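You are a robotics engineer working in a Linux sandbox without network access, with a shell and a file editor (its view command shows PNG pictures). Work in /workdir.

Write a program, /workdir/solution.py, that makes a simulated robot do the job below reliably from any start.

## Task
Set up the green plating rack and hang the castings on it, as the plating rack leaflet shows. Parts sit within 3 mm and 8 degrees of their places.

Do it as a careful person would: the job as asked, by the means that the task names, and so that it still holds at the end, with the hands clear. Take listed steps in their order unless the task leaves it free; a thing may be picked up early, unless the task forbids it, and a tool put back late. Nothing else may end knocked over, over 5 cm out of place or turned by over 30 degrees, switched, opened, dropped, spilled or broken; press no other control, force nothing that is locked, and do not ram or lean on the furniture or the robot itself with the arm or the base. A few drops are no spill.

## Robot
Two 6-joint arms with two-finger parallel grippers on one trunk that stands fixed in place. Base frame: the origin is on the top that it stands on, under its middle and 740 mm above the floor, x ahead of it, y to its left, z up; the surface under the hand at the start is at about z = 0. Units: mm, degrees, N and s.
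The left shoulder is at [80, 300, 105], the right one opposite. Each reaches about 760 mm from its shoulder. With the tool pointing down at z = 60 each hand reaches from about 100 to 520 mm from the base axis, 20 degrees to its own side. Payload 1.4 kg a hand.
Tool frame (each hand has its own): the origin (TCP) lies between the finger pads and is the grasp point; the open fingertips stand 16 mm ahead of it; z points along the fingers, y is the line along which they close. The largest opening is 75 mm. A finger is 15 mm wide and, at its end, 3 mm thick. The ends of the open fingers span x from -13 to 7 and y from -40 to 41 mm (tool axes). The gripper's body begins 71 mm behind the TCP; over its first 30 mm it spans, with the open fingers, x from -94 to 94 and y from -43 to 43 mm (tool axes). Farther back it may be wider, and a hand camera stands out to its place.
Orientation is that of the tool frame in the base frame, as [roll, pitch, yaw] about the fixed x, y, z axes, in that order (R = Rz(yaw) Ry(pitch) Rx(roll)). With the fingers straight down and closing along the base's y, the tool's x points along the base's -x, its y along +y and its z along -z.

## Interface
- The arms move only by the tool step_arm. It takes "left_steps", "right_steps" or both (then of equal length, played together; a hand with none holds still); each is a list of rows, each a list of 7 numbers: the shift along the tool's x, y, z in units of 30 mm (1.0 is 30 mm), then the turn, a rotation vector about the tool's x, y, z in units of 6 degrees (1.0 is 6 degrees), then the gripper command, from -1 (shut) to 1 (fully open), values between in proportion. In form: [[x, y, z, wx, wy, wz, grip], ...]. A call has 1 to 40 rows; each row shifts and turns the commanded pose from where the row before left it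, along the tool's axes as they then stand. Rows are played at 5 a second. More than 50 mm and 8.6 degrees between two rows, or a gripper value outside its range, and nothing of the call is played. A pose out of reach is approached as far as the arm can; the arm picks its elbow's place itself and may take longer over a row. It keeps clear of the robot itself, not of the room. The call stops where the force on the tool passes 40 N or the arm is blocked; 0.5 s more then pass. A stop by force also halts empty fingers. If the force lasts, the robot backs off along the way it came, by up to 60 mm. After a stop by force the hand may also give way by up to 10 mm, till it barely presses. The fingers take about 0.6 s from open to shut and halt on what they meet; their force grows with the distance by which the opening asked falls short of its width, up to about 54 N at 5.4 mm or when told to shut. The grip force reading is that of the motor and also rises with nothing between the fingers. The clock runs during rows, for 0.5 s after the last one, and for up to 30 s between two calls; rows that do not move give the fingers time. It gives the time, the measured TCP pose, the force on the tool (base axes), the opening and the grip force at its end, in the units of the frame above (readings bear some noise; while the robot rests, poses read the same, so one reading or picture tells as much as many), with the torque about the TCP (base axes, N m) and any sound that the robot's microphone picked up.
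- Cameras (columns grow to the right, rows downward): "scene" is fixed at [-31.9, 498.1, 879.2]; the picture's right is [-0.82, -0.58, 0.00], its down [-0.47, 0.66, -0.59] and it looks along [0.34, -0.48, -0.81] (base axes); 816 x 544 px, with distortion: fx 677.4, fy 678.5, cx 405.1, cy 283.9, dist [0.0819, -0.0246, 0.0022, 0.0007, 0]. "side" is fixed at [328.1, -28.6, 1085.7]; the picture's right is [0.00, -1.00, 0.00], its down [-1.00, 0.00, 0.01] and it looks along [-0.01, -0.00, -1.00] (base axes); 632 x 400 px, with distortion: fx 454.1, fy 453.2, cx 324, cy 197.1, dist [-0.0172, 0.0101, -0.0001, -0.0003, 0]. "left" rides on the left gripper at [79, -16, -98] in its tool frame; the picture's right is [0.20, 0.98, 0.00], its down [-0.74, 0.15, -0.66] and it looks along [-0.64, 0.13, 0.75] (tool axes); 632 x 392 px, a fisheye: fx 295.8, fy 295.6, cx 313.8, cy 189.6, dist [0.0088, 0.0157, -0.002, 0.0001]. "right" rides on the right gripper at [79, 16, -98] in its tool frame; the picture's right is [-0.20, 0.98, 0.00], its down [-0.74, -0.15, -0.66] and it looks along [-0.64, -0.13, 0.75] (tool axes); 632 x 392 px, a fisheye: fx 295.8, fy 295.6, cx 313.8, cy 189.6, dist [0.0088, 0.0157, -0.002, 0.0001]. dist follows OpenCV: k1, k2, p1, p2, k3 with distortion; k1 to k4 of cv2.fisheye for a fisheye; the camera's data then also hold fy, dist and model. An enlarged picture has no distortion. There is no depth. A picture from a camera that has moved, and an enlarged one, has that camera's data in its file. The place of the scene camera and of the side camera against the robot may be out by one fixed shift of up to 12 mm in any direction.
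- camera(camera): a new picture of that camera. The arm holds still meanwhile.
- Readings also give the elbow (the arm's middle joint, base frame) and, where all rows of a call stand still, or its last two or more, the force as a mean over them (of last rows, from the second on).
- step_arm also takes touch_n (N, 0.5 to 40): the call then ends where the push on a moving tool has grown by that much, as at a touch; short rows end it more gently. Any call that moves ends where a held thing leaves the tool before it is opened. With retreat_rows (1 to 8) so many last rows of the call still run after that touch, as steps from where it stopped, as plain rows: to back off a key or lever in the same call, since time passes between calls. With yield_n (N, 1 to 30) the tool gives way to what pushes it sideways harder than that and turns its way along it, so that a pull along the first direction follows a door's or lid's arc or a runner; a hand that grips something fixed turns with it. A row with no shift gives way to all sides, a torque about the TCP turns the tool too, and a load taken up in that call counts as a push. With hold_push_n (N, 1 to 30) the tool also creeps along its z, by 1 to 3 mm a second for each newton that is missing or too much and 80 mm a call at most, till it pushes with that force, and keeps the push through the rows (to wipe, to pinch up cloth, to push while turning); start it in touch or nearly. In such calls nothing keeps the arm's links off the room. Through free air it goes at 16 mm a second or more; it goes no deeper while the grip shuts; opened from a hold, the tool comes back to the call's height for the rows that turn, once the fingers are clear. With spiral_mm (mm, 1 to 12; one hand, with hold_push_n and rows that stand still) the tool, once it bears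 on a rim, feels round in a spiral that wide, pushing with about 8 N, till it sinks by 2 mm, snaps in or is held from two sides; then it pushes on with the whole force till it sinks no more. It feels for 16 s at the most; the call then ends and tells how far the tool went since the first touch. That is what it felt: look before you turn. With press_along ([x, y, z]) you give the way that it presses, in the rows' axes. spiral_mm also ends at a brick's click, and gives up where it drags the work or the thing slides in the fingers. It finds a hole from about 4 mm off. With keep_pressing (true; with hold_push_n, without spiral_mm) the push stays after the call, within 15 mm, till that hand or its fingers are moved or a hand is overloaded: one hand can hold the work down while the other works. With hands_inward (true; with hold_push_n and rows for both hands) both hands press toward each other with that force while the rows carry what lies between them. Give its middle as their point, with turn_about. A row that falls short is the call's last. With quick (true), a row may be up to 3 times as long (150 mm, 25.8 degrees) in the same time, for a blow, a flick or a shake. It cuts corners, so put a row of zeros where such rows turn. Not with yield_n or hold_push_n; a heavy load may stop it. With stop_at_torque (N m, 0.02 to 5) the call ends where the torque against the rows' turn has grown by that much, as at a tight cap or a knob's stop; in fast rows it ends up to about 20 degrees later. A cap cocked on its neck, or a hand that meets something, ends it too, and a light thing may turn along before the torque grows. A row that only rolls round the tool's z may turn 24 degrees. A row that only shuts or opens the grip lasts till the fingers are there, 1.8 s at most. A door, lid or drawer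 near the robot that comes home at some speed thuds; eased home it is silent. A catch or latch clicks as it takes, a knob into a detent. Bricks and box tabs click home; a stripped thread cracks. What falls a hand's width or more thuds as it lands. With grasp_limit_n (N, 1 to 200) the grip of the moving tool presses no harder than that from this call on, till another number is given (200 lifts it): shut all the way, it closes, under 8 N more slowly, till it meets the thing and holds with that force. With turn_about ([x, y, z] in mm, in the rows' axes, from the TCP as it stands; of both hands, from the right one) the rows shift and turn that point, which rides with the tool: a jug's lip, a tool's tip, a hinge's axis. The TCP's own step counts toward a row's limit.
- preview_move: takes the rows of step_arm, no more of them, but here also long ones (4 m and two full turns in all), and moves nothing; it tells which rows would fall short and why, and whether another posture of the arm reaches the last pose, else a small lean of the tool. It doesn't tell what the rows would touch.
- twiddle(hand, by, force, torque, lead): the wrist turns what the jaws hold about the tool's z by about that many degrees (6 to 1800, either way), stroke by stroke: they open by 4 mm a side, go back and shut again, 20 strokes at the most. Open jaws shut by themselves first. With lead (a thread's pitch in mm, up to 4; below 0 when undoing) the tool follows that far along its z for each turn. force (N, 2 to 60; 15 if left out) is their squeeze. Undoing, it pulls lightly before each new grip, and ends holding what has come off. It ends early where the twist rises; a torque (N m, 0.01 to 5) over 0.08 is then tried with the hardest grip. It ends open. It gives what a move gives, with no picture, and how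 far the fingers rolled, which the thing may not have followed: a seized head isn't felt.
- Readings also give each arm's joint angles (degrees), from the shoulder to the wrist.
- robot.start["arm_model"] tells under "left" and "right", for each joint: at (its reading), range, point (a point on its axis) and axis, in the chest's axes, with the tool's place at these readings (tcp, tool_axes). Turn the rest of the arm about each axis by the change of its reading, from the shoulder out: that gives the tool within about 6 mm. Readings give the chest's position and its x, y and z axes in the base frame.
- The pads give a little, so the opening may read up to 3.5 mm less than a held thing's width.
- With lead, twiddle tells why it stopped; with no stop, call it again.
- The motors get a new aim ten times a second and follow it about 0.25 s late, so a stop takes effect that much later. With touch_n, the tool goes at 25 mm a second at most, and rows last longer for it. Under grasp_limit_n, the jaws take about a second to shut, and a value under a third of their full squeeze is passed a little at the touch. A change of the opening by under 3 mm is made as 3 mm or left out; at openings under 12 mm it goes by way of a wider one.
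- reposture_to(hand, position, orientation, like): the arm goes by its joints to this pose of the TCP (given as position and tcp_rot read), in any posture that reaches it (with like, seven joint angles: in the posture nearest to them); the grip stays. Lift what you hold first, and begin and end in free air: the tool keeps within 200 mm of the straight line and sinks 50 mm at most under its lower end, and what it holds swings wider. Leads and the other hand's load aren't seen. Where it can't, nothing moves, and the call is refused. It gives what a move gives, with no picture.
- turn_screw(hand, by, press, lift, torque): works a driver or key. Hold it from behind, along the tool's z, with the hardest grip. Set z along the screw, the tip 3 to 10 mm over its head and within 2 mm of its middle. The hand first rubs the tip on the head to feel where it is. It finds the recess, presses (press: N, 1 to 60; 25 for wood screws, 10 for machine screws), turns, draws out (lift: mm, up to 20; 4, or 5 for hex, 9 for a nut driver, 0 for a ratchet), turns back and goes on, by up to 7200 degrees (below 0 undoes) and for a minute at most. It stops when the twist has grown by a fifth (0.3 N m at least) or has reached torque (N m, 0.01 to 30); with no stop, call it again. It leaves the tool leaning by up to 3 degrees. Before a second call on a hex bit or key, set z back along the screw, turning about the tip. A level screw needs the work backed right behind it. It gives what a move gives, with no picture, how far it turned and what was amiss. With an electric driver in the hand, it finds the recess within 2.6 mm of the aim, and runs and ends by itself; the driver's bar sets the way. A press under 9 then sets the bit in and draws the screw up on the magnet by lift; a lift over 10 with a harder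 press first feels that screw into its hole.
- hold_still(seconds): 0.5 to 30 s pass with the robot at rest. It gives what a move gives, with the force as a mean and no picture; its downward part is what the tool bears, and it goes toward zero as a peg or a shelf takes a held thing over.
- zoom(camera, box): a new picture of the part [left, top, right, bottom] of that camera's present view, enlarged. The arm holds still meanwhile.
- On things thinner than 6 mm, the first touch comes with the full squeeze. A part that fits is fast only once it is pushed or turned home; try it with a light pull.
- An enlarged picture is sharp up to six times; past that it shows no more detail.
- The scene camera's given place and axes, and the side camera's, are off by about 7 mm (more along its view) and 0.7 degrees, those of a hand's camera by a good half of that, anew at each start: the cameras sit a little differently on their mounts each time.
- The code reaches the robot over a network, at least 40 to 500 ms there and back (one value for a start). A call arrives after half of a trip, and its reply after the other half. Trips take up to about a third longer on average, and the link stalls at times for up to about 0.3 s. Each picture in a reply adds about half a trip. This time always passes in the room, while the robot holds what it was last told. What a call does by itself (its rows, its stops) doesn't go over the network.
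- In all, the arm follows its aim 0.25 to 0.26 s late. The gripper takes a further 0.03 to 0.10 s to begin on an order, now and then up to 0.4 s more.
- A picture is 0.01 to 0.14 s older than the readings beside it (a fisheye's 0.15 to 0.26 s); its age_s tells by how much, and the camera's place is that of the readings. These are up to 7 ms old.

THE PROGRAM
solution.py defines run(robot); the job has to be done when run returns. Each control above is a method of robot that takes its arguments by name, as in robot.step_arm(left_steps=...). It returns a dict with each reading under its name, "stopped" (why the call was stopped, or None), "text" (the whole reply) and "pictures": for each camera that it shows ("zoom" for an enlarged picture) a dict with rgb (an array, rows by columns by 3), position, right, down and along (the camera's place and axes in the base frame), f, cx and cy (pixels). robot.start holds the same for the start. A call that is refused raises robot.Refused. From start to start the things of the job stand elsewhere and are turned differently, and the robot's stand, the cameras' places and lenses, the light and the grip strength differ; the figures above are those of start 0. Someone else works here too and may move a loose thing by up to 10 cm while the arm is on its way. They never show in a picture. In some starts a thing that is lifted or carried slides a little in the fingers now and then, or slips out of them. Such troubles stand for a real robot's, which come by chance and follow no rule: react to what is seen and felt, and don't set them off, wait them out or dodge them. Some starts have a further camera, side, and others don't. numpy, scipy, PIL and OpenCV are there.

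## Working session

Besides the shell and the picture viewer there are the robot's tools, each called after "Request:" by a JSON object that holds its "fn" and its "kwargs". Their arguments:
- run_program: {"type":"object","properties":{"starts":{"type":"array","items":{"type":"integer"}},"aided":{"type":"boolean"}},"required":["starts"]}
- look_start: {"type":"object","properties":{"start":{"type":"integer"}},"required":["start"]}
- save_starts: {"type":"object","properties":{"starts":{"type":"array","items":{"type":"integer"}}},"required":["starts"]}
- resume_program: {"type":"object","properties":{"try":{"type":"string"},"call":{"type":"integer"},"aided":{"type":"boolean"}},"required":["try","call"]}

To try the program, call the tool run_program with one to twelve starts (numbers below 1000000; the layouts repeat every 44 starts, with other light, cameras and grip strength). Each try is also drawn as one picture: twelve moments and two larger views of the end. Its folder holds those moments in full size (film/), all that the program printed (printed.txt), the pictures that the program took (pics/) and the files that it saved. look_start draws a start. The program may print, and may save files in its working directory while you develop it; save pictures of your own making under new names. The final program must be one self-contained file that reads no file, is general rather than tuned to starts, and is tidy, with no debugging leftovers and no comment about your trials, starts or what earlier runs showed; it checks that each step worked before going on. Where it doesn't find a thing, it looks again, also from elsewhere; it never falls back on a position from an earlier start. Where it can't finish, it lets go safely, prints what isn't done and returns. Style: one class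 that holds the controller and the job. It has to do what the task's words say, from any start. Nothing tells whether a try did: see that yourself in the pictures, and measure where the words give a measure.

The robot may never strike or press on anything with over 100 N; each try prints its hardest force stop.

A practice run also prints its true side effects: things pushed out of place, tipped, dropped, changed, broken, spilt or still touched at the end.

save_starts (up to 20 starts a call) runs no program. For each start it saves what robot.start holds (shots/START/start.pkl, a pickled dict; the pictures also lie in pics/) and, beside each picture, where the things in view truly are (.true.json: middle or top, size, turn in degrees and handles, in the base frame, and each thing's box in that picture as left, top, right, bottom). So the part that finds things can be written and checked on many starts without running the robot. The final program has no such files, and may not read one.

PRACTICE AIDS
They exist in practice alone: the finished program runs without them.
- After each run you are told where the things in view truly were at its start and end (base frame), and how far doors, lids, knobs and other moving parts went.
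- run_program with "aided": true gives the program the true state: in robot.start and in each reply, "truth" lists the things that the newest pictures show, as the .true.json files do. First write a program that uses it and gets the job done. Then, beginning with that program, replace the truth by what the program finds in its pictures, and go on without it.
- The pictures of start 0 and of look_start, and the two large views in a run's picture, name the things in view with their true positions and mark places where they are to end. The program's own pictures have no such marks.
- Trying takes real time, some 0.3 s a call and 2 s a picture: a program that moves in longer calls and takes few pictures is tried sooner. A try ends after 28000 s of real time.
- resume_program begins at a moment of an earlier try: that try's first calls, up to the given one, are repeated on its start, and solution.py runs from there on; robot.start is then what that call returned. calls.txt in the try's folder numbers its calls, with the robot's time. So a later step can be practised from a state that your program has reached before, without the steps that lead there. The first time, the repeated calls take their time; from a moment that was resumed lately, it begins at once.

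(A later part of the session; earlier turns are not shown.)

```bash
cd /workdir && cat src/p5.py
```

```text
    # ------------------------------------------------------------ planning

    def way_in(self, kind, tool, on_rack):
        """The tool's poses, from far to near, by which it comes to `tool`."""
        if on_rack:
            high = THREADING.get(kind)
            shifts = [(-42, 0, high + 5), (-21, 0, high), (-2, 0, high)] if high else [(-8, 0, 33), (0, 0, 26)]
            shifts = np.array(shifts) @ self.rack.pose[:3, :3].T
        else:
            shifts = np.outer([45, 25, 9], unit(UP - tool[:3, 1] * tool[2, 1]))
        return [frame(*shift) @ tool for shift in shifts] + [tool]

    def best_reach(self, arm, kind, pose, grasp, on_rack, ignored=None):
        """The best tool pose for a grasp on a part at `pose`, with its cost; None if there is no room or reach."""
        others = self.robot_balls([])
        offsets = self.errors[arm.part][:6]
        tools = pose @ LIKENESSES[kind] @ grasp.pose
        q = angles_for(arm.side, tools) - offsets
        costs = 5 * abs(np.arcsin(np.clip(tools[:, 2, 1], -1, 1))) + norm(q[:, 4:] / [70, 120], axis=1)
        costs += max(0, -arm.side * pose[1, 3] - 100) / 60
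        costs[(leeway(q) < .5) | (tools[:, 2, 2] > .1)] = np.inf
        best = None
        for tool, cost in sorted(zip(tools, costs), key=lambda pair: pair[1]):
            if cost >= (best.cost if best else np.inf):
                break
            poses = self.way_in(kind, tool, on_rack)[::-1] + [tool @ frame(z=-BACK_OFF)] * on_rack
            path = angles_for(arm.side, np.array(poses))
            path += self.solve(arm, tool) - path[0]
            spare, room, doubtful = leeway(path).min(), 2.5, False
            if spare < 1:
                continue
            cramped = arm.body_room - min(self.body_gap(arm, angles) for angles in path[[0, -1]])
            cost += max(0, 9 - spare) / 3 + max(0, 65 - path[0, 2]) / 8 + max(0, cramped + 20) / 8
            if cramped > 25 or best and cost >= best.cost:
                continue
            for at, angles in zip(poses, path):
                balls = self.body_balls(arm, angles, at, grasp.width + SPARE_OPENING[on_rack])
                room = self.gap(balls, others, [ignored], room)
                doubtful |= self.clutter_gap(balls, True) < 0
                if room < -1.5 and (on_rack or room < -7 or self.gap(balls * [1, 1, 1, .8], others, [ignored], 0.) < -1.5):
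                    break
            else:
                if on_rack and kind in RADIUS:  # it may sit deeper in the fingers than planned
                    deeper = frame(*self.rack.pose[:3, :3] @ [3, 0, 5]) @ tool
                    cost += 2 - 2 * gap_to(SHAPES['frame'], self.rack.pose, self.body_balls(arm, path[0], deeper, grasp.width + 4), 1.)
                cost += (2.5 - room) / 2 + 4 * doubtful + TIGHT * ((room < 0 or spare < 3 or cramped > 0) + 1. * (room < -1.5))
                if not best or cost < best.cost:
                    best = Bag(tool=tool, cost=cost)
        return best

    def best_turn(self, seat, yaw):
        """The best arm and grasp for turning a hook that stands in its socket by `yaw` off its heading."""
        options = []
        for arm, grasp in itertools.product(self.arms, TURNING_GRASPS):
            reaches = list(itertools.takewhile(bool, (
                self.best_reach(arm, 'hook', self.rack.pose @ seat.pose @ frame(rz=angle), grasp, True, seat.thing)
                for angle in (yaw, yaw / 2, 0))))
            if len(reaches) == 3:
                options.append(Bag(arm=arm, grasp=grasp, cost=grasp.cost + max(reach.cost for reach in reaches)))
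        return cheapest(options)

    def best_seating(self, arm, seat, grasp):
        """How a part held so goes into its seat.  A hook may go in askew if it can be turned afterwards."""
        for yaw in sorted(range(-120, 121, 10), key=abs) if seat.kind == 'hook' else [0]:
            reach = self.best_reach(arm, seat.kind, self.rack.pose @ seat.aim @ frame(rz=yaw), grasp, True, arm.held)
            if reach and (yaw == 0 or self.best_turn(seat, yaw)):
                reach.cost += abs(yaw) / 30 + 2 * (yaw != 0)
                return reach
        return None

    def free_places(self, thing):
        """Poses on the bare table at which a part could be set down, or a casting fall over, nearest first."""
        points, others = SHAPES[thing.kind].balls[:, :3], np.vstack([MAST, FEET])
        points = np.vstack([points, RADIUS.get(thing.kind, 0) * CORNERS * [1.5, .5, 0]])
        rests = resting(thing.kind)
        now = 1 if thing.kind == 'hook' else int(np.argmax([rest[2, :3] @ thing.pose[2, :3] for rest in rests]))
        spots = np.mgrid[170:490:45., -400:410:40.].reshape(2, -1).T
        for spot in sorted(spots, key=lambda spot: norm(spot - thing.pose[:2, 3])):
            for number, yaw in itertools.product({0, now}, range(0, 360, 30)):
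                pose = frame(*spot, rz=yaw) @ rests[number]
                around = np.c_[apply(pose, points)[:, :2], np.full((len(points), 2), 20)]
                if self.open_table[map_cells(around)].all() and self.gap(around, others, [thing], 0.) >= 0:
                    yield pose

    def tries_with(self, arm, grasp, pose):
        return sum(.5 + (tried.arm is arm and tried.grasp is grasp) for tried in self.tries if norm(tried.at - pose[:3, 3]) < 15)

    def plan(self, seat):
        """Which part to take for a seat, with which arm and grasp, and where to set it down first if need be."""
        kind = seat.kind
        finals = [(arm, grasp, reach.cost) for arm, grasp in itertools.product(self.arms, GRASPS[kind])
                  if (reach := self.best_seating(arm, seat, grasp))]

        def picks(thing, pose, choices):
            return [Bag(arm=arm, grasp=grasp, thing=thing, via=None,
                        cost=cost + grasp.cost + reach.cost + pose[0, 3] / 100 + 4 * self.tries_with(arm, grasp, pose))
                    for arm, grasp, cost in choices if (reach := self.best_reach(arm, kind, pose, grasp, False, thing))]

        options = [pick for thing in self.loose(kind) for pick in picks(thing, thing.pose, finals)]
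        if not finals or any(pick.cost < TIGHT for pick in options):
            return cheapest(options)
        for thing in self.loose(kind):
            shifts = itertools.product(self.arms, SHIFTING_GRASPS[kind], [0])
            firsts = sorted(picks(thing, thing.pose, shifts), key=lambda pick: pick.cost)[:16]
            found = 0
            for pose in self.free_places(thing) if firsts else ():
                first, down = next(((pick, reach) for pick in firsts if (
                    reach := self.best_reach(pick.arm, kind, pose, righted(pick.grasp), False, thing))), (None, None))
                if first:
                    second = cheapest(picks(thing, pose, finals))
                    onward = second.cost if second else 4 * TIGHT - min(150, norm((pose - thing.pose)[:3, 3])) / 20
                    options.append(Bag(**{**vars(first), 'via': pose, 'cost': (first.cost + down.cost) / 2 + onward}))
                    found += (onward < TIGHT) + bool(second) / 2
                if found > 15:
                    break
            if any(pick.cost < .7 * TIGHT for pick in options):
                break
        return cheapest(options)

    # ------------------------------------------------------------ taking and placing

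    def sight_part(self, arm, thing, near, first):
        """Measures a part anew, around the point `near`, with a hand's camera; tells whether it is still there."""
        shape, is_bar, doubt = CLOSE_UPS[thing.kind], thing.kind == 'bar', 4. if first else 1.5
        points = apply(thing.pose, shape.balls[:, :3])
        view = self.look_at(arm.name, points[norm(points - near, axis=1) < 75], (5 + 4 * doubt) * (1 + is_bar), 3)
        hidden, ray = self.masked_for(view, thing), unit(near - view.pose[:3, 3])
        turns = {'bar': [.4, .4, doubt / 2], 'hook': [1, 1, 2 * doubt]}.get(thing.kind, [.2] * 3)
        guesses = [frame(*depth * doubt * ray) @ thing.pose for depth in (0, -2, 2)]
        found = likeliest((best_fit(view, shape, guesses[:count], sigmas, hidden) for count, sigmas in (
            (1, [doubt, doubt, doubt / 2, *turns]), (3, [2 * doubt, 2 * doubt, doubt, 1, 1, 2 * doubt]))), shape.colour)
        if not found or abs((found.pose - thing.pose)[:3, 3]).max() > doubt * (2 + 4 * found.score) \
                or first and is_bar and not bar_ends_show(view, found.pose, hidden):
            return False
        in_hand = inv(self.tool_pose(arm)) @ found.pose
        if first:
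            self.correct_arm(arm, apply(found.pose @ inv(thing.pose), near), near)
        thing.pose = self.tool_pose(arm) @ in_hand
        return True

    @staticmethod
    def holds_well(arm):
        return -3.5 < arm.opening - arm.width < 2

    def sight_held(self, arm, view=None, margin=.12):
        """Measures how the part lies between the fingers, allowing for its having tipped there."""
        kind, tool = arm.held.kind, self.tool_pose(arm)
        if not self.holds_well(arm):
            raise Setback(f'the {arm.name} hand has lost the {kind}')
        points = apply(arm.hold, SHAPES[kind].balls[:, :3])
        view = view or self.look_at(arm.name, apply(tool, points[points[:, 0] > -45]), 10, 3)
        self.carry_along()
        hidden = self.masked_for(view, arm.held)

        def tipped(tip, turns):
            guess = frame(z=12, ry=tip) @ frame(z=-12) @ arm.hold
            return fit(view, CLOSE_UPS[kind], tool @ guess, spread([2.5, .5, 2.5, *turns], inv(guess) @ frame(z=12)), hidden)

        askew = 3 if kind in RADIUS else .5
        ways = [(0, [.15] * 3)] * (kind in RADIUS) + [(tip, [askew, 5, askew]) for tip in sorted(range(-75, 76, 15), key=abs)]
        found = likeliest(itertools.starmap(tipped, ways), SHAPES[kind].colour, margin)
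        if not found:
            raise Setback(f'the {kind} has shifted in the {arm.name} hand')
        arm.hold = inv(tool) @ found.pose
        self.carry_along()
        return found

    def watch(self, arm, thing, tool):
        """Stands the idle arm where its camera will see from the side a part that `arm` brings to the rack."""
        idle, goal, shape = self.other(arm), self.solve(arm, tool), SHAPES[thing.kind]
        if arm.held:
            thing.pose = tool @ arm.hold
        middle = thing.pose[:3, 3]
        busy_ray = unit(middle - (tool @ arm.mount)[:3, 3])
        others = self.room_for(arm, tool)

        def promise(q):
            camera = self.tool_pose(idle, q) @ idle.mount
            seen = apply(inv(camera), middle)
            framed = seen[2] > 0 and (abs(seen[:2] / seen[2] - [0, -.2]) < [.6, .25]).all()
            return framed * norm(np.cross(busy_ray, unit(middle - camera[:3, 3])))

        def merit(q):
            posed = self.tool_pose(idle, q)
            balls = self.body_balls(idle, q, posed, idle.opening)
            if balls[:, 2].min() < 95 or self.gap(balls, others, [thing], 20., True) < 20:
                return -1.
            view = Bag(name=idle.name, rgb=np.zeros((200, 200)), f=500., centre=np.zeros(2), pose=posed @ idle.mount)
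            view.centre = 100 - project(view, middle)
            view.hidden = self.robot_mask(view, [(idle, q, posed), (arm, goal, tool)])
            shown, whole = (len(outline(view, shape, thing.pose, hidden)[0])
                            for hidden in (self.masked_for(view, thing), 0 * view.hidden))
            return promise(q) * shown / max(1, whole)

        best, best_merit = idle.q, merit(idle.q) if promise(idle.q) else 0.
        if best_merit < .18:
            around = np.random.default_rng(0).uniform([-35, -3, -25, -35, -35, -100], [35, 45, 25, 3, 35, 100], (3000, 6))
            postures = (q for q in PARKED + [self.idle_swing(idle) + 12 * idle.side, 0, 0, 0, 0, 0] + around
                        if promise(q) > .5)
            merits = ((q, value) for q in postures if (value := merit(q)) >= 0)
            best = max([(best, best_merit + .05), *itertools.islice(merits, 20)], key=lambda pair: pair[1])[0]
        self.carry_along()
        if best is not idle.q:
            self.travel(idle, best)

    def sight_at_rack(self, arm, thing, free=False):
        """Measures a part against the rack: across its line of sight with this hand, and along it with the other."""
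        shape = CLOSE_UPS[thing.kind]
        self.carry_along()
        try:
            side_view = self.sight_rack(self.other(arm), thing.pose[:3, 3])
            side_pose = inv(self.rack.pose) @ side_view.pose
        except Setback:
            side_view = None
        view = self.sight_rack(arm)
        expected = thing.pose
        if arm.held:
            found = self.sight_held(arm, view, .12 * (thing.kind not in RADIUS))
        else:
            ways = [[1.5] * 3 + [.15] * 3] * (thing.kind in RADIUS) + [[far] * 3 + SEAT_PLAY[thing.kind] for far in (1.5, 5)]
            found = likeliest((fit(view, shape, thing.pose, spread(way), self.masked_for(view, thing)) for way in ways),
                              shape.colour)
        if not found:
            return False
        if thing.kind in RADIUS and not free:  # it may have tipped on its prong, so its size tells little
            ray = unit((found.pose - view.pose)[:3, 3])
            found.pose = frame(*ray * (ray @ (expected - found.pose)[:3, 3])) @ found.pose
        if side_view:
            side_view.pose = self.rack.pose @ side_pose
            side_view.hidden = self.robot_mask(side_view)
            found = self.refit(side_view, shape, thing, found, view)
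        thing.on_rack = inv(self.rack.pose) @ found.pose
        if arm.held:
            arm.hold = inv(self.tool_pose(arm)) @ found.pose
        self.carry_along()
        return True

    def refit(self, view, shape, thing, found, first_view):
        """Improves a fit, chiefly along the line of sight of the view that it came from."""
        camera = apply(inv(found.pose), first_view.pose[:3, 3])
        spot = np.array([0, 60 * np.sign(camera[1]) * (thing.kind == 'bar'), 0])
        ray = unit(spot - camera)
        turns = [.15] * 3 if thing.kind in RADIUS else [.4 * play for play in SEAT_PLAY[thing.kind]]
        cov = found.cov + spread([.35] * 3 + turns, frame(*spot))
        cov[:3, :3] += 3 ** 2 * np.outer(ray, ray)
        better = fit(view, shape, found.pose, cov, self.masked_for(view, thing), (7, 5, 4, 3, 3))
        return better if better.score > GOOD_SCORE[shape.colour] else found

    def pick(self, arm, thing, grasp):
        """Closes a hand on a part, looking at it twice on the way."""
        on_rack = thing.seat is not None
        reach = self.best_reach(arm, thing.kind, thing.pose, grasp, on_rack, thing)
        if not reach:
            raise Setback(f'no room to take the {thing.kind}')
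        self.make_way(arm, reach.tool)
        self.get_in_step(arm, afresh=True)
        grip = inv(thing.pose) @ reach.tool
        self.travel(arm, self.solve(arm, self.way_in(thing.kind, reach.tool, on_rack)[0]), grasp.width + SPARE_OPENING[on_rack])
< truncated lines 259-341 >
...g is in the way of the {thing.kind}')
        self.drive(arm, [arm.q + self.errors[arm.part][12:18] * arm.play], 3., free=False)  # eases the pressure
        self.in_doubt |= hold is not arm.hold
        arm.hold = hold
        self.let_go(arm)
        thing.pose = frame(*(thing.pose - target @ hold)[:2, 3]) @ target @ hold
        self.set_aside.append((thing.kind, thing.pose))

    def bring(self, arm, place, tolerance=None, about=np.eye(4), look=False, pace=6., free=True):
        """Brings the held part to a pose in the rack's frame, with a fresh look if asked; tells whether it got there."""
        self.glide(arm, [self.rack.pose @ place @ inv(arm.hold)], pace, free)
        if norm(self.held_miss(arm, place, inv(arm.hold))[:3]) > 7:
            return False
        hold = arm.hold
        if look:
            self.sight_at_rack(arm, arm.held, free)
        if not tolerance:
            return True
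        if norm(twist(inv(hold) @ arm.hold)[3:]) > 12:  # too much to make up for so near to the rack
            arm.hold = hold
            return False
        point = self.rack.pose @ frame(*(place @ about)[:3, 3])
        self.settle(arm, self.rack.pose @ place @ inv(arm.hold), point, tolerance, free)
        return (abs(self.held_miss(arm, place, about)) < np.add(tolerance, 1.3)).all()

    def held_miss(self, arm, place, about=np.eye(4)):
        """How far the held part's point `about` is from where it would be at `place`, in the rack's axes."""
        point = self.rack.pose @ frame(*(place @ about)[:3, 3])
        return twist(inv(point) @ self.tool_pose(arm) @ arm.hold @ inv(self.rack.pose @ place) @ point)

    def lay_bar(self, arm, place):
        """Dips the bar's near end into its pocket, slides it to the pocket's end wall, and lowers the far end."""
        end = np.sign(inv(arm.hold)[1, 3])
        corner = frame(0, end * 115.5, -9)

        def tilted(along, up, tilt):
            return place @ corner @ frame(0, end * along, up, rx=-end * tilt) @ inv(corner)

        return (self.bring(arm, tilted(-5.5, 23, 3), look=True)
                and self.bring(arm, tilted(-5.5, 18.5, 3), [.6, 2, 1.8, .8, 2, .5], corner)
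                and self.bring(arm, tilted(-5, 9, 3), [.8, 3, 2.5, .8, 2, .4], frame(y=-end * 60), free=False)
                and self.bring(arm, tilted(2, 8, 3), pace=3., free=False)
                and self.bring(arm, tilted(1.5, 0, 0), pace=3., look=True, free=False)
                and abs(self.held_miss(arm, place)[2:4]) @ [1, 2] < 9)

    def hang_casting(self, arm, place):
        """Threads the casting over the prong's lip and lowers it on to the prong."""
        high = THREADING[arm.held.kind]
        if not (self.bring(arm, frame(-21, 0, high) @ place, [4, 1.8, 1.8, 4, 3, 3])
                and self.bring(arm, frame(-2, 0, high) @ place, [2, 2, 3, 4, 2.5, 2], look=True)):
            return False
        self.bring(arm, frame(-.3, .5, 5) @ place, [.6, 1.2, 2, 4, 2.5, 2], look=True, pace=3., free=False)
        if self.held_miss(arm, place)[0] > -5:
            self.bring(arm, frame(-.3, .5, 1.3) @ place, [1, 1.5, 1.3, 4, 2.5, 2], pace=3., free=False)
        return (abs(self.held_miss(arm, place)[:3]) < [5, 4, 4]).all()

    def plant_hook(self, arm, place):
        """Lowers the hook's stem into the socket, aiming anew whenever it lands on the rim."""
        tip = frame(z=-24)
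        dips = (self.bring(arm, frame(z=20.5) @ place, [.5, .5, 2, 1, 1, 3], tip, look=True)
                and self.bring(arm, frame(z=9) @ place, [1, 1, 3, 1, 1, 3], tip, pace=3., free=False) for _ in range(4))
        return (self.bring(arm, frame(z=26) @ place, [1, 1, 3, 1, 1, 3], tip, look=True) and any(dips)
                and self.bring(arm, frame(z=-1) @ place, pace=3., look=True, free=False)
                and (abs(self.held_miss(arm, place)) < [3, 3, 6, 7, 7, 15]).all())

    def seat_part(self, arm, seat):
        """Carries the held part to its seat, puts it in and lets go."""
        thing = arm.held
        put = {'bar': self.lay_bar, 'hook': self.plant_hook}.get(seat.kind, self.hang_casting)
        for _ in range(5):
            reach = self.best_seating(arm, seat, Bag(pose=inv(arm.hold), width=arm.width))
            if not reach:
                break
            place = inv(self.rack.pose) @ reach.tool @ arm.hold
            way = self.way_in(seat.kind, reach.tool, True)
            self.make_way(arm, reach.tool)
            self.travel(arm, self.solve(arm, way[0]))
            self.watch(arm, thing, way[-2])
            self.sight_held(arm, self.sight_rack(arm))
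            target = self.rack.pose @ place @ inv(arm.hold)
            if abs(twist(inv(reach.tool) @ target)).max() > 7:
                continue
            arm.way_out = self.way_in(seat.kind, target, True)[-2::-1]
            if put(arm, place):
                thing.seat, seat.thing, thing.on_rack = seat, thing, place
                self.let_go(arm)
                return
            self.back_out(arm)
        raise Setback(f'the {seat.kind} does not go into its seat')

    def seat_miss(self, seat):
        """How far, in mm and in degrees, a seat's part was last seen from its place."""
        off = inv(seat.pose) @ seat.thing.on_rack
        angle = np.degrees(np.arccos(min(1, abs(off[0, 0])))) if seat.kind in RADIUS else norm(twist(off)[3:])
        return norm(off[:3, 3]), angle

    def inspect(self, arm, seat):
        """Checks that a part has stayed in its seat: with the hands' cameras, or else with the fixed ones."""
        if not self.sight_at_rack(arm, seat.thing):
            self.review()
        elif seat.kind in RADIUS:
            seat.thing.on_rack = seat.pose

    def remeasure(self, thing, views):
        """The pose of a part on the rack that suits all these views best.  A casting may be anywhere on its prong."""
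        shape, masks = SHAPES[thing.kind], [self.masked_for(view, thing) for view in views]
        guesses, results = [thing.on_rack], []
        if thing.kind in RADIUS:
            guesses = [thing.seat.pose @ frame(x, .6, rz=yaw) for x in np.linspace(-6, 6, 9) for yaw in (0, -14, 14)]
        for guess in guesses:
            known = Bag(pose=self.rack.pose @ guess, cov=spread([1, .6, .3, *SEAT_PLAY[thing.kind]]))
            hits = count = 0
            for view, hidden in zip(views, masks):
                found = fit(view, shape, known.pose, known.cov, hidden, (5, 4, 3, 3), known.pose)
                known = found if found.count > 25 and found.score > GOOD_SCORE[shape.colour] else known
                hits, count = hits + found.score * found.count, count + found.count
            results.append(Bag(pose=known.pose, score=hits / (count + 10), count=count))
        for view, hidden in zip(views, masks):
            if shape.colour == 'silver' and view.name in self.backdrops:  # the label's letters also fit a silver outline
                new = changes(view, self.backdrops[view.name])
                for found in results:
                    found.score += (filled(view, shape, found.pose, hidden, new) - .37) / len(views)
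        return max(zip(results, guesses), key=lambda pair: pair[0].score - abs(twist(inv(thing.seat.pose) @ pair[1])).sum() / 200)[0]

    def uncover_rack(self, arm):
        """Parks an arm where it hides the fewest seats from the fixed cameras."""
        rays = np.vstack([np.linspace(camera[:3, 3], apply(self.rack.pose, seat.pose[:3, 3]), 40)
                          for camera in self.fixed.values() for seat in self.seats])

        def hides(q):
            balls = self.body_balls(arm, q, self.tool_pose(arm, q), 0, 0)
            return (cdist(rays, balls[:, :3]) < balls[:, 3] + 20).reshape(len(rays) // 40, -1).any(1).sum()

        postures = [PARKED + [swing, lean, -lean, 0, 0, 0] for swing in range(-105, 106, 15) for lean in (0, 30)]
        self.stand_by(arm, sorted(postures, key=lambda q: hides(q) + abs(q[0] - self.idle_swing(arm)) / 40 + q[1] / 15))

    def review_seat(self, seat, views):
        """Measures a seat's part.  One that was thought to be there may be gone, and one that was thought lost be there."""
        thing = seat.thing or Bag(kind=seat.kind, pose=self.rack.pose @ seat.pose, seat=seat, on_rack=seat.pose)
        found = self.remeasure(thing, views)
        if found.score > (.55 if SHAPES[seat.kind].colour == 'silver' else .3) + .35 * (not seat.thing):
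            self.things += [thing] * (not seat.thing)
            seat.thing, thing.on_rack = thing, inv(self.rack.pose) @ found.pose
        elif seat.thing and found.count > 40:
            print(f'a {seat.kind} has left its seat')
            self.forget(thing)

    def review(self):
        """Measures all that is on the rack with the fixed cameras, which see best how far along its prong a casting is."""
        for arm in self.arms:
            self.uncover_rack(arm)
        views = [view for name in self.fixed if (view := self.gauged_view(name))]
        for seat in self.seats:
            if seat.thing or seat.attempts and self.missing(seat.kind):
                self.review_seat(seat, views)
        if not self.seated('large hoop'):
            self.backdrops = {view.name: view for view in views}
        self.carry_along()

    def turn_hook(self, seat):
        """Takes a hook that stands in its socket by the collar, and turns its curl to the back."""
        yaw = heading(seat.thing.on_rack)
        turn = self.best_turn(seat, yaw)
        if not turn:
            raise Setback('no room to turn the hook')
        arm = turn.arm
        self.pick(arm, seat.thing, turn.grasp)
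        tool = self.tool_pose(arm)
        axis = frame(*(tool @ arm.hold)[:3, 3])
        yaw = heading(inv(self.rack.pose) @ tool @ arm.hold)
        self.glide(arm, [axis @ frame(rz=-angle) @ inv(axis) @ tool for angle in np.linspace(0, yaw, 8)[1:]], 10., free=False)
        self.bring(arm, frame(z=-.5) @ seat.pose, [2, 2, 1.5, 3, 3, 1.2], free=False)
        self.let_go(arm)
        self.inspect(arm, seat)

    def take_hold(self, seat):
        """Closes the handier hand on a part that is on the rack, and gives that arm."""
        choice = cheapest([Bag(arm=arm, grasp=grasp, cost=grasp.cost + reach.cost)
                           for arm, grasp in itertools.product(self.arms, GRASPS[seat.kind])
                           if (reach := self.best_reach(arm, seat.kind, seat.thing.pose, grasp, True, seat.thing))])
        if not choice:
            raise Setback(f'no room to put the {seat.kind} right')
        self.pick(choice.arm, seat.thing, choice.grasp)
        return choice.arm

    def shift_casting(self, seat):
        """Moves a casting along its prong, and turns it square."""
        arm = self.take_hold(seat)
        self.bring(arm, frame(z=4) @ seat.thing.on_rack, pace=3., free=False)
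        self.bring(arm, frame(0, .5, 4) @ seat.aim, [.5, 1.2, 2, 4, 1.5, 1.5], pace=3.)
        self.bring(arm, frame(0, .5, 1.3) @ seat.aim, [1, 1.5, 1.3, 4, 2.5, 2], pace=3., free=False)
        self.let_go(arm)
        self.inspect(arm, seat)

    def take_out(self, seat):
        """Takes a part that does not sit well off the rack again."""
        arm = self.take_hold(seat)
        arm.held.seat = seat.thing = None
        arm.way_out = self.way_in(seat.kind, self.tool_pose(arm), True)[-2::-1]
        self.back_out(arm)
        self.sight_held(arm)

    # ------------------------------------------------------------ the job

    def is_done(self, seat, limits=(2.2, 5.5)):
        return bool(seat.thing) and (np.array(self.seat_miss(seat)) < limits).all()

    def needs_work(self, seat):
        blocked = seat.base and not seat.base.thing or any(other.thing and other.base is seat for other in self.seats)
        return not self.is_done(seat) and not blocked and seat.attempts < ATTEMPTS

    def fetch(self, seat):
        """Takes up a part for a seat, or moves one to where it can be taken up the right way."""
        plan = not self.in_doubt and self.plan(seat)
        if not plan:
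            self.survey()
            plan = self.plan(seat)
        if not plan:
            seat.attempts += 3
            self.review()
            raise Setback(f'no {seat.kind} can be taken')
        self.tries.append(Bag(kind=seat.kind, arm=plan.arm, grasp=plan.grasp, at=plan.thing.pose[:3, 3]))
        self.pick(plan.arm, plan.thing, plan.grasp)
        self.lift(plan.arm)
        if plan.via is not None:
            self.set_down(plan.arm, [plan.via])

    def work_on(self, seat):
        if any(arm.held for arm in self.arms):
            raise Setback('a hand is not free')
        if seat.thing:
            {'bar': self.take_out, 'hook': self.turn_hook}.get(seat.kind, self.shift_casting)(seat)
        else:
            self.fetch(seat)
        for arm in self.arms:
            if arm.held:
                self.seat_part(arm, seat)
                self.inspect(arm, seat)

    def free_hand(self, arm):
        """Brings a hand clear and empty."""
        if arm.held and arm.held.seat:
            self.let_go(arm)
        if arm.held and not self.holds_well(arm):
            self.forget(arm.held)
            arm.held = None
            self.set_grip(arm, arm.width + SPARE_OPENING[True])
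        self.back_out(arm)
        if arm.held:
            self.set_down(arm, self.free_places(arm.held))

    def attempt(self, step, *arguments, tries=1):
        """Runs a step, again after a setback if there are tries left, and tells whether it came through."""
        for _ in range(tries):
            try:
                step(*arguments)
                return True
            except (Setback, self.robot.Refused) as setback:
                print(setback)
        return False

    def complete(self, seats):
        """Works on these seats, and checks them, till none needs any more."""
        while any(self.needs_work(seat) for seat in seats):
            for seat in seats:
                while self.needs_work(seat):
                    seat.attempts += 1
                    if not self.attempt(self.work_on, seat):
                        self.recover()
                        if seat.thing:
                            break
            self.attempt(self.review, tries=2)

    def recover(self):
        self.in_doubt = True
        for arm in self.arms:
            self.attempt(self.free_hand, arm, tries=4)

    def run(self):
        for arm in self.arms:
            self.attempt(self.raise_arm, arm)
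        if self.attempt(self.get_ready, tries=3):
            for step in range(len(PARTS)):
                self.complete([seat for seat in self.seats if seat.kind in PARTS[:step + 1]])
        for seat in self.seats:
            if not self.is_done(seat, (3, 8)):
                print(f'not done: a {seat.kind} is', 'not quite in its place' if seat.thing else 'missing from the rack')


def run(robot):
    PlatingRackJob(robot).run()
```

```bash
cd /workdir && ./w.sh 30.25 686 796 200 | cut -c1-200 | head -120
```

```text
[688] fit#606 check_rack frame v254scene .97 n401 [.95 .83 -.01 .01 -.01 -.13]
[688] fit#607 check_rack frame v255side .96 n417 [.54 1.09 -.02 -.01 0 -.18]
[689] fit#608 identify ring v256side .25 n99 [209 180.9 11.8 46.6]
[689] fit#609 identify hook v256side .96 n162 [212.1 177.9 6.1 -135.4]
[690] fit#610 identify ring v257side .31 n103 [210 -2.1 11.6 50.3]
[690] fit#611 identify hook v257side .96 n162 [205.9 2.4 6.3 43.1]
[690] plan hook
[690] -> left [206 2 6.] grasp [0 13 -23 43 43 -82.] via (array([260., 240., 6.]), 120) 12.2
[690] pick left hook 
[691] travel left
[694] fit#612 part hook .94 n142 [207.1 .8 6.8 43.2]
[694] CORRECT left [191 18 22.] [-1.3 1.6 -.4] [-.1 .1 -.]
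[696] fit#613 part hook .77 n82 [207.4 .2 7.2 43.6]
[697] settle 0 [.2 -.8 -.3 .3 .2 .2] -> [.2 -.8 -.3 .3 .2 .2] F [.2, .0, 2.3]
[698] grip 0 .0 
[698] !! pick the fingers missed the hook
[698] PRINT the fingers missed the hook
[698] recover
[699] grip 15.6 16.0 
[700] survey
[700] travel left
[703] fit#614 check_rack frame v260scene .97 n442 [.89 .84 -.02 .01 -.01 -.1]
[703] fit#615 check_rack frame v261side .97 n415 [.57 1.02 -.02 -.01 0 -.15]
[704] fit#616 identify ring v262scene .27 n109 [236.2 -1.2 11.7 145.5]
[704] fit#617 identify hook v262scene .24 n83 [252.3 -4.1 6.6 -130.3]
[705] fit#618 identify ring v263side .25 n95 [207.7 178.3 11.7 66.5]
[705] fit#619 identify hook v263side .96 n162 [212.1 177.8 6.1 -135.4]
[706] fit#620 identify ring v264side .32 n105 [210 -2.7 11.6 58.7]
[706] fit#621 identify hook v264side .99 n161 [205.3 1.3 6.3 50.2]
[706] plan hook
[706] -> left [205 1 6.] grasp [0 13 -5 43 43 -82.] via (array([215., 240., 6.]), 150) 13.3
[706] pick left hook 
[707] travel left
[709] fit#622 part hook .94 n144 [206.4 .2 7.1 50.2]
[709] CORRECT left [202 4 20.] [-1.2 1 -.8] [-.1 .1 -.]
[711] fit#623 part hook .88 n108 [206.7 -.2 7.1 50.3]
[712] settle 0 [-.8 -1.2 -.6 .3 -.1 .1] -> [-.8 -1.2 -.6 .3 -.1 .1] F [-1.6, -.3, 1.9]
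[713] grip 0 10.6 
[715] fit#624 held hook .57 n56 [-.79 -.03 4.72 .97 -.19 .03]
[715] set_down left
[715] travel left
[717] settle 0 [.4 -1 0 -.3 -.5 .2] -> [.4 -1 0 -.3 -.5 .2] F [.6, 1.4, 1.0]
[720] TOUCH -1.2 [1 -.6 .8 0 0 .2] F [-1.4, -3.2, 11.9]
[722] grip 25.8 25.8 
[723] plan hook
[723] -> left [215 240 7.] grasp [0 11 7 84 84 -59.] via False 9.0
[723] pick left hook 
[724] travel left
[726] fit#625 part hook .86 n140 [212.9 235 6.3 150.4]
[726] CORRECT left [219 247 17.] [1.6 4.7 .1] [.2 .3 -.]
[728] fit#626 part hook .92 n121 [214.5 236.1 6.7 150.2]
[729] settle 0 [-.4 .6 -.3 .1 0 -.1] -> [-.4 .6 -.3 .1 0 -.1] F [.3, .9, 1.7]
[730] grip 0 10.6 
[732] fit#627 held hook .86 n76 [-2.94 -2.16 -.37 -3.2 .62 .08]
[732] seat_part left hook
[732] travel left
[734] travel right
[736] fit#628 rack green .92 n318 [1.26 2.72 -1.89 .22 .11 -.18]
[736] fit#629 rack green .92 n321 [1.43 1.77 -2.09 .11 .14 -.35]
[736] fit#630 held hook .88 n78 [-.37 1.14 .01 1.87 -.1 .09]
[738] fit#631 rack green .91 n200 [.8 -.61 -.1 0 .01 -.13]
[739] fit#632 rack green .93 n319 [-.29 1.96 -2 .22 .1 -.06]
[739] fit#633 held hook .91 n77 [-.13 .58 -.07 1.32 -.09 .08]
[739] fit#634 refit hook .94 n105 [.03 1.3 -.47 .72 .83 .52]
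[739] seen True [-.3 2.4 23.9] 
[742] settle 3 [-1.1 3 -2.1 1.6 2 .7] -> [0 -.2 .9 -.2 -.2 -.8] F [-.9, -1.4, -1.4]
[744] fit#635 rack green .90 n225 [.28 -.49 -.39 -.03 .05 -.05]
[745] fit#636 rack green .93 n308 [-1.3 1.01 -2.07 .18 .2 -.08]
[745] fit#637 held hook .76 n76 [-.07 .29 .38 1.2 -.46 .04]
[745] fit#638 refit hook .98 n105 [.18 -.53 -.14 -1.08 .38 -.11]
[745] seen True [.2 .4 20.4] 
[745] settle 0 [0 .5 -.1 .1 .3 -.1] -> [0 .5 -.1 .1 .3 -.1] F [4.0, 3.1, 2.3]
[746] settle 0 [-.1 .2 2.5 .1 -.3 -.2] -> [-.1 .2 2.5 .1 -.3 -.2] F [3.8, 2.5, 2.4]
[748] fit#639 rack green .84 n281 [.14 -.24 -.49 0 .11 -.02]
[749] fit#640 rack green .91 n317 [-1.2 .99 -2.44 .2 .13 -.07]
[749] fit#641 held hook .62 n39 [-.25 -.27 .27 -.84 -.13 .02]
[749] fit#642 refit hook .75 n89 [-.06 -.08 -.24 .32 -.31 .05]
[749] seen True [-.2 -.4 1.1] 
[749] before [-.2 -.4 2.1 -.4 -.4 .] 
[750] grip 21.8 21.7 
[751] inspect left hook
[752] fit#643 rack green .85 n279 [-.01 -.2 -.46 .02 .11 -.04]
[753] fit#644 rack green .89 n328 [-.63 .89 -1.86 .22 .1 .01]
[753] fit#645 at_rack hook .98 n88 [1.12 -.33 -.11 .83 2.07 1.31]
[753] fit#646 refit hook .82 n142 [-.02 .44 .01 .25 .65 -1.67]
[753] MISS hook [.8 0 1.] [1.3 19.8] yaw 20 
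[753] turn_hook hook
[753] pick left hook 
[754] travel left
[756] fit#647 rack green .90 n111 [.45 1.49 .04 .12 -.04 .09]
[758] fit#648 rack green .92 n104 [.06 .26 -.17 .06 .01 -.03]
[759] settle 0 [-.2 .2 .1 -.1 .1 -.] -> [-.2 .2 .1 -.1 .1 -.] F [3.4, -1.3, 4.1]
[760] grip 0 10.6 
[765] settle 3 [-.1 2.6 1.3 .4 0 .4] -> [-.1 2 .6 -.6 .4 .2] F [-.4, -.2, 1.9]
[765] before [-.1 2 .6 -.6 .4 .2] 
[766] grip 21.8 21.7 
[767] inspect left hook
[768] fit#649 rack green .82 n284 [-.01 -.18 -.43 .03 .09 -.09]
[769] fit#650 rack green .90 n284 [.37 1.43 -1.64 .23 .19 .25]
[769] fit#651 at_rack hook .92 n111 [.41 -2.43 -.26 1.57 -.16 3.42]
[769] fit#652 refit hook .86 n118 [.26 -.01 1.3 .05 2.1 -1.32]
[769] MISS hook [.6 -.5 1.2] [1.4 3.5] yaw 2 
[769] plan hook
[769] survey
[769] travel left
[770] travel right
[773] fit#653 check_rack frame v284scene .96 n376 [-1.49 -.66 -.06 .01 -.01 .13]
[773] fit#654 check_rack frame v285side .96 n380 [-1.77 -.15 -.1 -.01 -.02 .05]
[774] fit#655 identify ring v286side .27 n95 [207.9 178.4 11.8 65.3]
[774] fit#656 identify hook v286side .97 n162 [212.1 177.8 6.1 -135.4]
[774] plan hook
[774] review
[774] travel left
[776] fit#657 gauged_view green v287scene .98 n774 [-2.23 -.24 .62 0 -.06 .14]
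[777] fit#658 gauged_view green v288side .98 n705 [-2.14 -.76 .18 -.02 0 .14]
[777] REVIEW hook [.9 -.4 1.1] 3 yaw 2 s0.77 
[777] PRINT no hook can be taken
[777] recover
[777] survey
[777] travel left
```

```bash
cd /workdir && sed -n 259,341p src/p5.py; ./lg.sh 30.25 | grep -E "MOVED|RACK|find_rack" | cut -c1-200 | head; cat a1.py; sed -n 1,200p fake.py | wc -l
```

```text
        arm.way_out = [self.tool_pose(arm)]
        for first, part in ((True, slice(1, -1)), (False, slice(-1, None))):
            if on_rack:
                self.sight_rack(arm)
            elif not self.sight_part(arm, thing, reach.tool[:3, 3], first):
                self.empty_places.append(thing.pose[:3, 3])
                self.forget(thing)
                raise Setback(f'the {thing.kind} is not where it was')
            self.glide(arm, self.way_in(thing.kind, thing.pose @ grip, on_rack)[part], 7.)
        target = thing.pose @ grip
        if norm((self.tool_pose(arm) - target)[:3, 3]) > 6:
            self.in_doubt = True
            raise Setback(f'something is in the way to the {thing.kind}')
        self.settle(arm, target, target @ frame(z=12), [1.2, 1.8, 1.2, 2.5, 3, 2.5])
        hold = inv(self.tool_pose(arm)) @ thing.pose
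        self.set_grip(arm, 0)
        arm.held, arm.width = thing, grasp.width
        arm.hold = arm.first_hold = grasp.righting @ frame(*(hold - inv(grip))[:3] @ grip[:, 3] * [1, 0, 1]) @ inv(grip)
        if not self.holds_well(arm):
            raise Setback(f'the fingers missed the {thing.kind}')

    def lift(self, arm):
        tool = self.tool_pose(arm)
        heights = [height for height in (20, 45) if leeway(self.solve(arm, frame(z=height) @ tool)) > 0]
        self.glide(arm, [frame(z=max(heights, default=10)) @ tool], 10., free=False)
        arm.way_out = []
        if arm.held.kind not in RADIUS or not self.holds_well(arm):
            self.sight_held(arm)

    def let_go(self, arm):
        self.carry_along()
        thing, arm.held = arm.held, None
        thing.on_rack = inv(self.rack.pose) @ thing.pose
        self.set_grip(arm, arm.width + SPARE_OPENING[bool(thing.seat)])
        arm.way_out = [self.tool_pose(arm) @ frame(z=-BACK_OFF)]
        if thing.seat and thing.kind in RADIUS:  # it rolls to the middle of its prong, and the fingers follow it there
            aside = np.clip((inv(self.rack.pose) @ thing.pose - thing.seat.pose)[1, 3], -4, 4)
            follow = frame(*self.rack.pose[:3, :3] @ [-1.5, .6 - aside, 0]) @ self.tool_pose(arm)
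            arm.way_out = [follow @ frame(z=-back) for back in (1.5, BACK_OFF)]
        self.back_out(arm)

    def back_out(self, arm):
        """Leaves the way it came.  A held part is first raised on the spot, so that it catches on nothing."""
        poses, arm.way_out = [pose for pose in arm.way_out if leeway(self.solve(arm, pose)) > 0], []
        if poses and arm.held:
            tool = self.tool_pose(arm)
            raised = frame(z=max(0, (poses.pop(0) - tool)[2, 3])) @ tool
            self.glide(arm, [raised], 5., free=False)
            self.settle(arm, raised, frame(*raised[:3, 3]), [4, 3, 2.5, 5, 5, 5], False)
        if poses:
            self.glide(arm, poses, 10., free=False)

    def touch_down(self, arm, target):
        """Lowers the tool through `target` until it stays behind its command; gives how high above it that is."""
        for height in (2, -3, -8, -13):
            self.glide(arm, [frame(z=height) @ target], 3., free=False)
            reached = self.tool_pose(arm)[2, 3] - target[2, 3]
            if reached > height + 3:
                break
        return reached

    def set_down(self, arm, places):
        """Sets the held part on the table, at the handiest of these places; one that has tipped is swung down."""
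        thing, places = arm.held, list(places)
        for hold in [arm.hold, arm.first_hold] + [inv(grasp.pose) for grasp in GRASPS[thing.kind] if thing.kind in RADIUS]:
            grasp = Bag(pose=inv(hold), width=arm.width)
            reaches = (self.best_reach(arm, thing.kind, pose, grasp, False, thing) for pose in places)
            if reach := cheapest(itertools.islice(filter(None, reaches), 15)):
                break
        else:
            raise Setback(f'no room to set the {thing.kind} down')
        target, tip = reach.tool, twist(arm.hold @ inv(hold)) * (thing.kind not in RADIUS)
        lowest = min(SHAPES[thing.kind].balls[:, :3], key=lambda point: apply(target @ arm.hold, point)[2])
        ends = [apply(target @ frame(*share * tip) @ hold, lowest) for share in np.linspace(1, 0, 6)]
        swing = [frame(*ends[-1] - end) @ target for end in ends if ends[-1][2] - end[2] > 10] + [frame(z=10) @ target]
        self.make_way(arm, target)
        self.travel(arm, self.solve(arm, frame(z=25 / len(swing)) @ swing[0]))
        arm.way_out = [frame(z=35) @ target]
        self.glide(arm, swing, free=False)
        self.settle(arm, swing[-1], frame(*(swing[-1] @ hold)[:3, 3]), [5, 5, 8, 1.5, 1.5, 5], False)
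        if self.touch_down(arm, target) > 12:
            self.open_table[map_cells(apply(target @ hold, SHAPES[thing.kind].balls[:, :3]))] = False
            raise Setback(f'something is in the way of the {thing.kind}')
[8] find_rack
[11] fit#2 find_rack frame v5scene .97 n612 [331.9 89.7 -1.8 -.]
from fake import *
ims=[]
for tag in sys.argv[1:]:
    j,s=state(tag);k=s.kind
    fin=[(a,i,g,r) for a in j.arms for i,g in enumerate(GRASPS[k]) if (r:=j.best_seating(a,s,g))];print(tag,k,'fin',' '.join(f'{a.name[0]}{i}:{r.cost:.0f}' for a,i,g,r in fin))
    im=mapim(j,2);im[cv2.resize(j.open_table.astype(np.uint8),None,fx=2,fy=2)[::-1,::-1]>0,2]+=40
    for t in j.loose(k):
        fi=[(a,i,g,r) for a in j.arms for i,g in enumerate(SHIFTING_GRASPS[k]) if (r:=j.best_reach(a,k,t.pose,g,False,t))];P=list(j.free_places(t))
        S=[p for p in P[::1 if k=='bar' else 7] if any(j.best_reach(a,k,p,g,False,t) for a,i,g,r in fin)];F=[p for p in S if any(j.best_reach(a,k,p,g,False,t) for a,i,g,r in fi)]
        print(' ',t.pose[:2,3].round(),round(heading(t.pose)),'first',' '.join(f'{a.name[0]}{i}' for a,i,g,r in fi),'places',len(P),len(S),len(F),[(*p[:2,3].round().tolist(),round(heading(p))) for p in S[:5]])
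    for p in P: cv2.circle(im,tuple(((MAP_HIGH-p[:2,3])[::-1]/2).astype(int).tolist()),2,(0,255,255))
    ims.append(im[:,130:-130])
show(ims,3)
90
```

```bash
cd /workdir && cat v.py; cat lg.sh; ls runs 2>/dev/null | tail -3; ls
```

```text
"""v.py run fit-numbers... | who=NAME | view=N | map"""
from dv import *
def rundir(r):
    a=str(r).split('.');return glob.glob(f'/workdir/runs/{int(a[0]):03d}_'+('start'+a[1] if a[1:] else '*'))[0]
def load(r):
    D=pickle.load(open(rundir(r)+'/dbg.pkl','rb'))
    if 'obs' not in D: D['obs']=[o for p in sorted(glob.glob(rundir(r)+'/obs*.pkl')) for o in pickle.load(open(p,'rb'))]
    return D
def fitview(D,n):
    f=D['fits'][n];v=getview(D,f['v']);v.pose=f['cam'];return f,v,cv2.imdecode(f['hidden'],0),{**SHAPES,'cbar':CLOSE_UPS['bar']}.get(f['kind']) or (hand_shape(75.) if f['kind']=='dark' else SHAPES['frame'])
def fitim(D,n,S):
    f,v,h,sh=fitview(D,n);return over(v,[(sh,f['pose'])],S,hidden=h,txt=f"#{n} {f['who']} {f['score']:.2f}")
def getview(D,i):
    o=D['obs'][i];return Bag(name=o['name'],rgb=cv2.imdecode(o['jpg'],1),f=o['f'],centre=o['centre'],pose=o['pose'],cache={},hidden=cv2.imdecode(o['hidden'],0),id=i)
def job(D):
    j=object.__new__(PlatingRackJob);vars(j).update(D['st']);return j
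def mapim(j,z=2):
    d=j.clutter_depth;im=np.dstack([(d>0)*np.where(j.clutter_tall,200,110)+30]*3).astype(np.uint8);im=cv2.resize(im,None,fx=z,fy=z,interpolation=0)
    for t in j.things:
        for H in apply(t.pose,SHAPES[t.kind].hulls): cv2.fillConvexPoly(im,cv2.convexHull(((H[:,:2]-MAP_LOW)[:,::-1]/MAP_CELL*z).astype(np.int32)),{'green':(0,200,0),'pale':(90,60,60),'silver':(255,255,255)}.get(SHAPES[t.kind].colour,(0,140,255)))
    return im[::-1,::-1].copy()
if __name__=='__main__':
    ims=[];S=400;N=4
    for a in sys.argv[1:]:
        if a[0]=='r' and a[1].isdigit(): D=load(a[1:])
        elif a[0]=='s' and a[1:].isdigit(): S=int(a[1:]);N=1600//S
        elif a=='map': m=mapim(job(D));ims.append(cv2.resize(m,None,fx=S/800,fy=S/800,interpolation=cv2.INTER_AREA))
        elif a[0]=='v': ims.append(over(getview(D,int(a[1:])),[],S,txt=a))
        else:
            F=[int(a)] if a.isdigit() else range(*map(int,a.split(':'))) if ':' in a else [n for n,f in enumerate(D['fits']) if a in f['who']+' '+f['kind']]
            ims+=[fitim(D,n,S) for n in F]
    show(ims,min(N,len(ims)))
def fullview(r,D,i,pxmm,T=None,cam=None):
    o=D['obs'][i];p=sorted(glob.glob(rundir(r)+'/pics/*zoom*.png'),key=lambda s:int(s.split('/')[-1].split('_')[0]))[i];rgb=cv2.imread(p)[...,::-1];v=getview(D,i);k=rgb.shape[1]/v.rgb.shape[1];J=json.load(open(p[:-4]+'.json'))
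    k=min(1,pxmm*norm(T[:3,3]-cam[:3,3])/J['f']);w=mkview(dict(J,rgb=np.ascontiguousarray(rgb)),cam,k);w.hidden=cv2.resize(v.hidden,w.rgb.shape[1::-1],interpolation=0);w.name=v.name;return w
#!/bin/bash
# compact log of a run
grep -vE "head pan, tilt: [^a-z]*\]$|text [a-z_]+ \['stops so far[^']*'\]$" /workdir/runs/$(printf %03d ${1%.*})_start$([[ $1 == *.* ]] && echo ${1#*.} || echo '*')/log.txt | sed -E "s/'stops so far[^']*', //; s/; the commanded pose is now the measured one//; s/ \(the readings are from after the stop\)//; s/hand out of reach, approached as far as the arm can//; s/\[ +/[/g; s/ +\]/]/g; s/ +/ /g; s/([ \[-])0\./\1./g; s/([0-9])\. /\1 /g; s/-?\. /0 /g; s/ [0-9]+s\/[0-9]+\]/]/; s/ v[0-9]+(left|right)//; s/sight_//; s/ sc / /; s/text step_arm/text/"
030_start29
030_start30
030_start31
__pycache__
a1.py
a10.py
a11.py
a12.py
a13.py
a14.py
a15.py
a16.py
a17.py
a18.py
a19.py
a2.py
a20.py
a21.py
a22.py
a3.py
a4.py
a5.py
a6.py
a7.py
a8.py
a9.py
ba3.py
ba_rack.py
base1.py
chk.py
dv.py
e1.py
e2.py
ed.py
fake.py
fk.sh
lg.sh
m.png
mk.sh
mont.py
old
pics
probe1.py
rack_ba2.pkl
runs
rv.pkl
rv.py
shots
sm.sh
solution.py
src
start0
t.py
t2.py
tg.py
tg2.py
tg3.py
tg4.py
tr.py
util.py
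v.py
vis0.py
w.sh
x.py
x2.py
```

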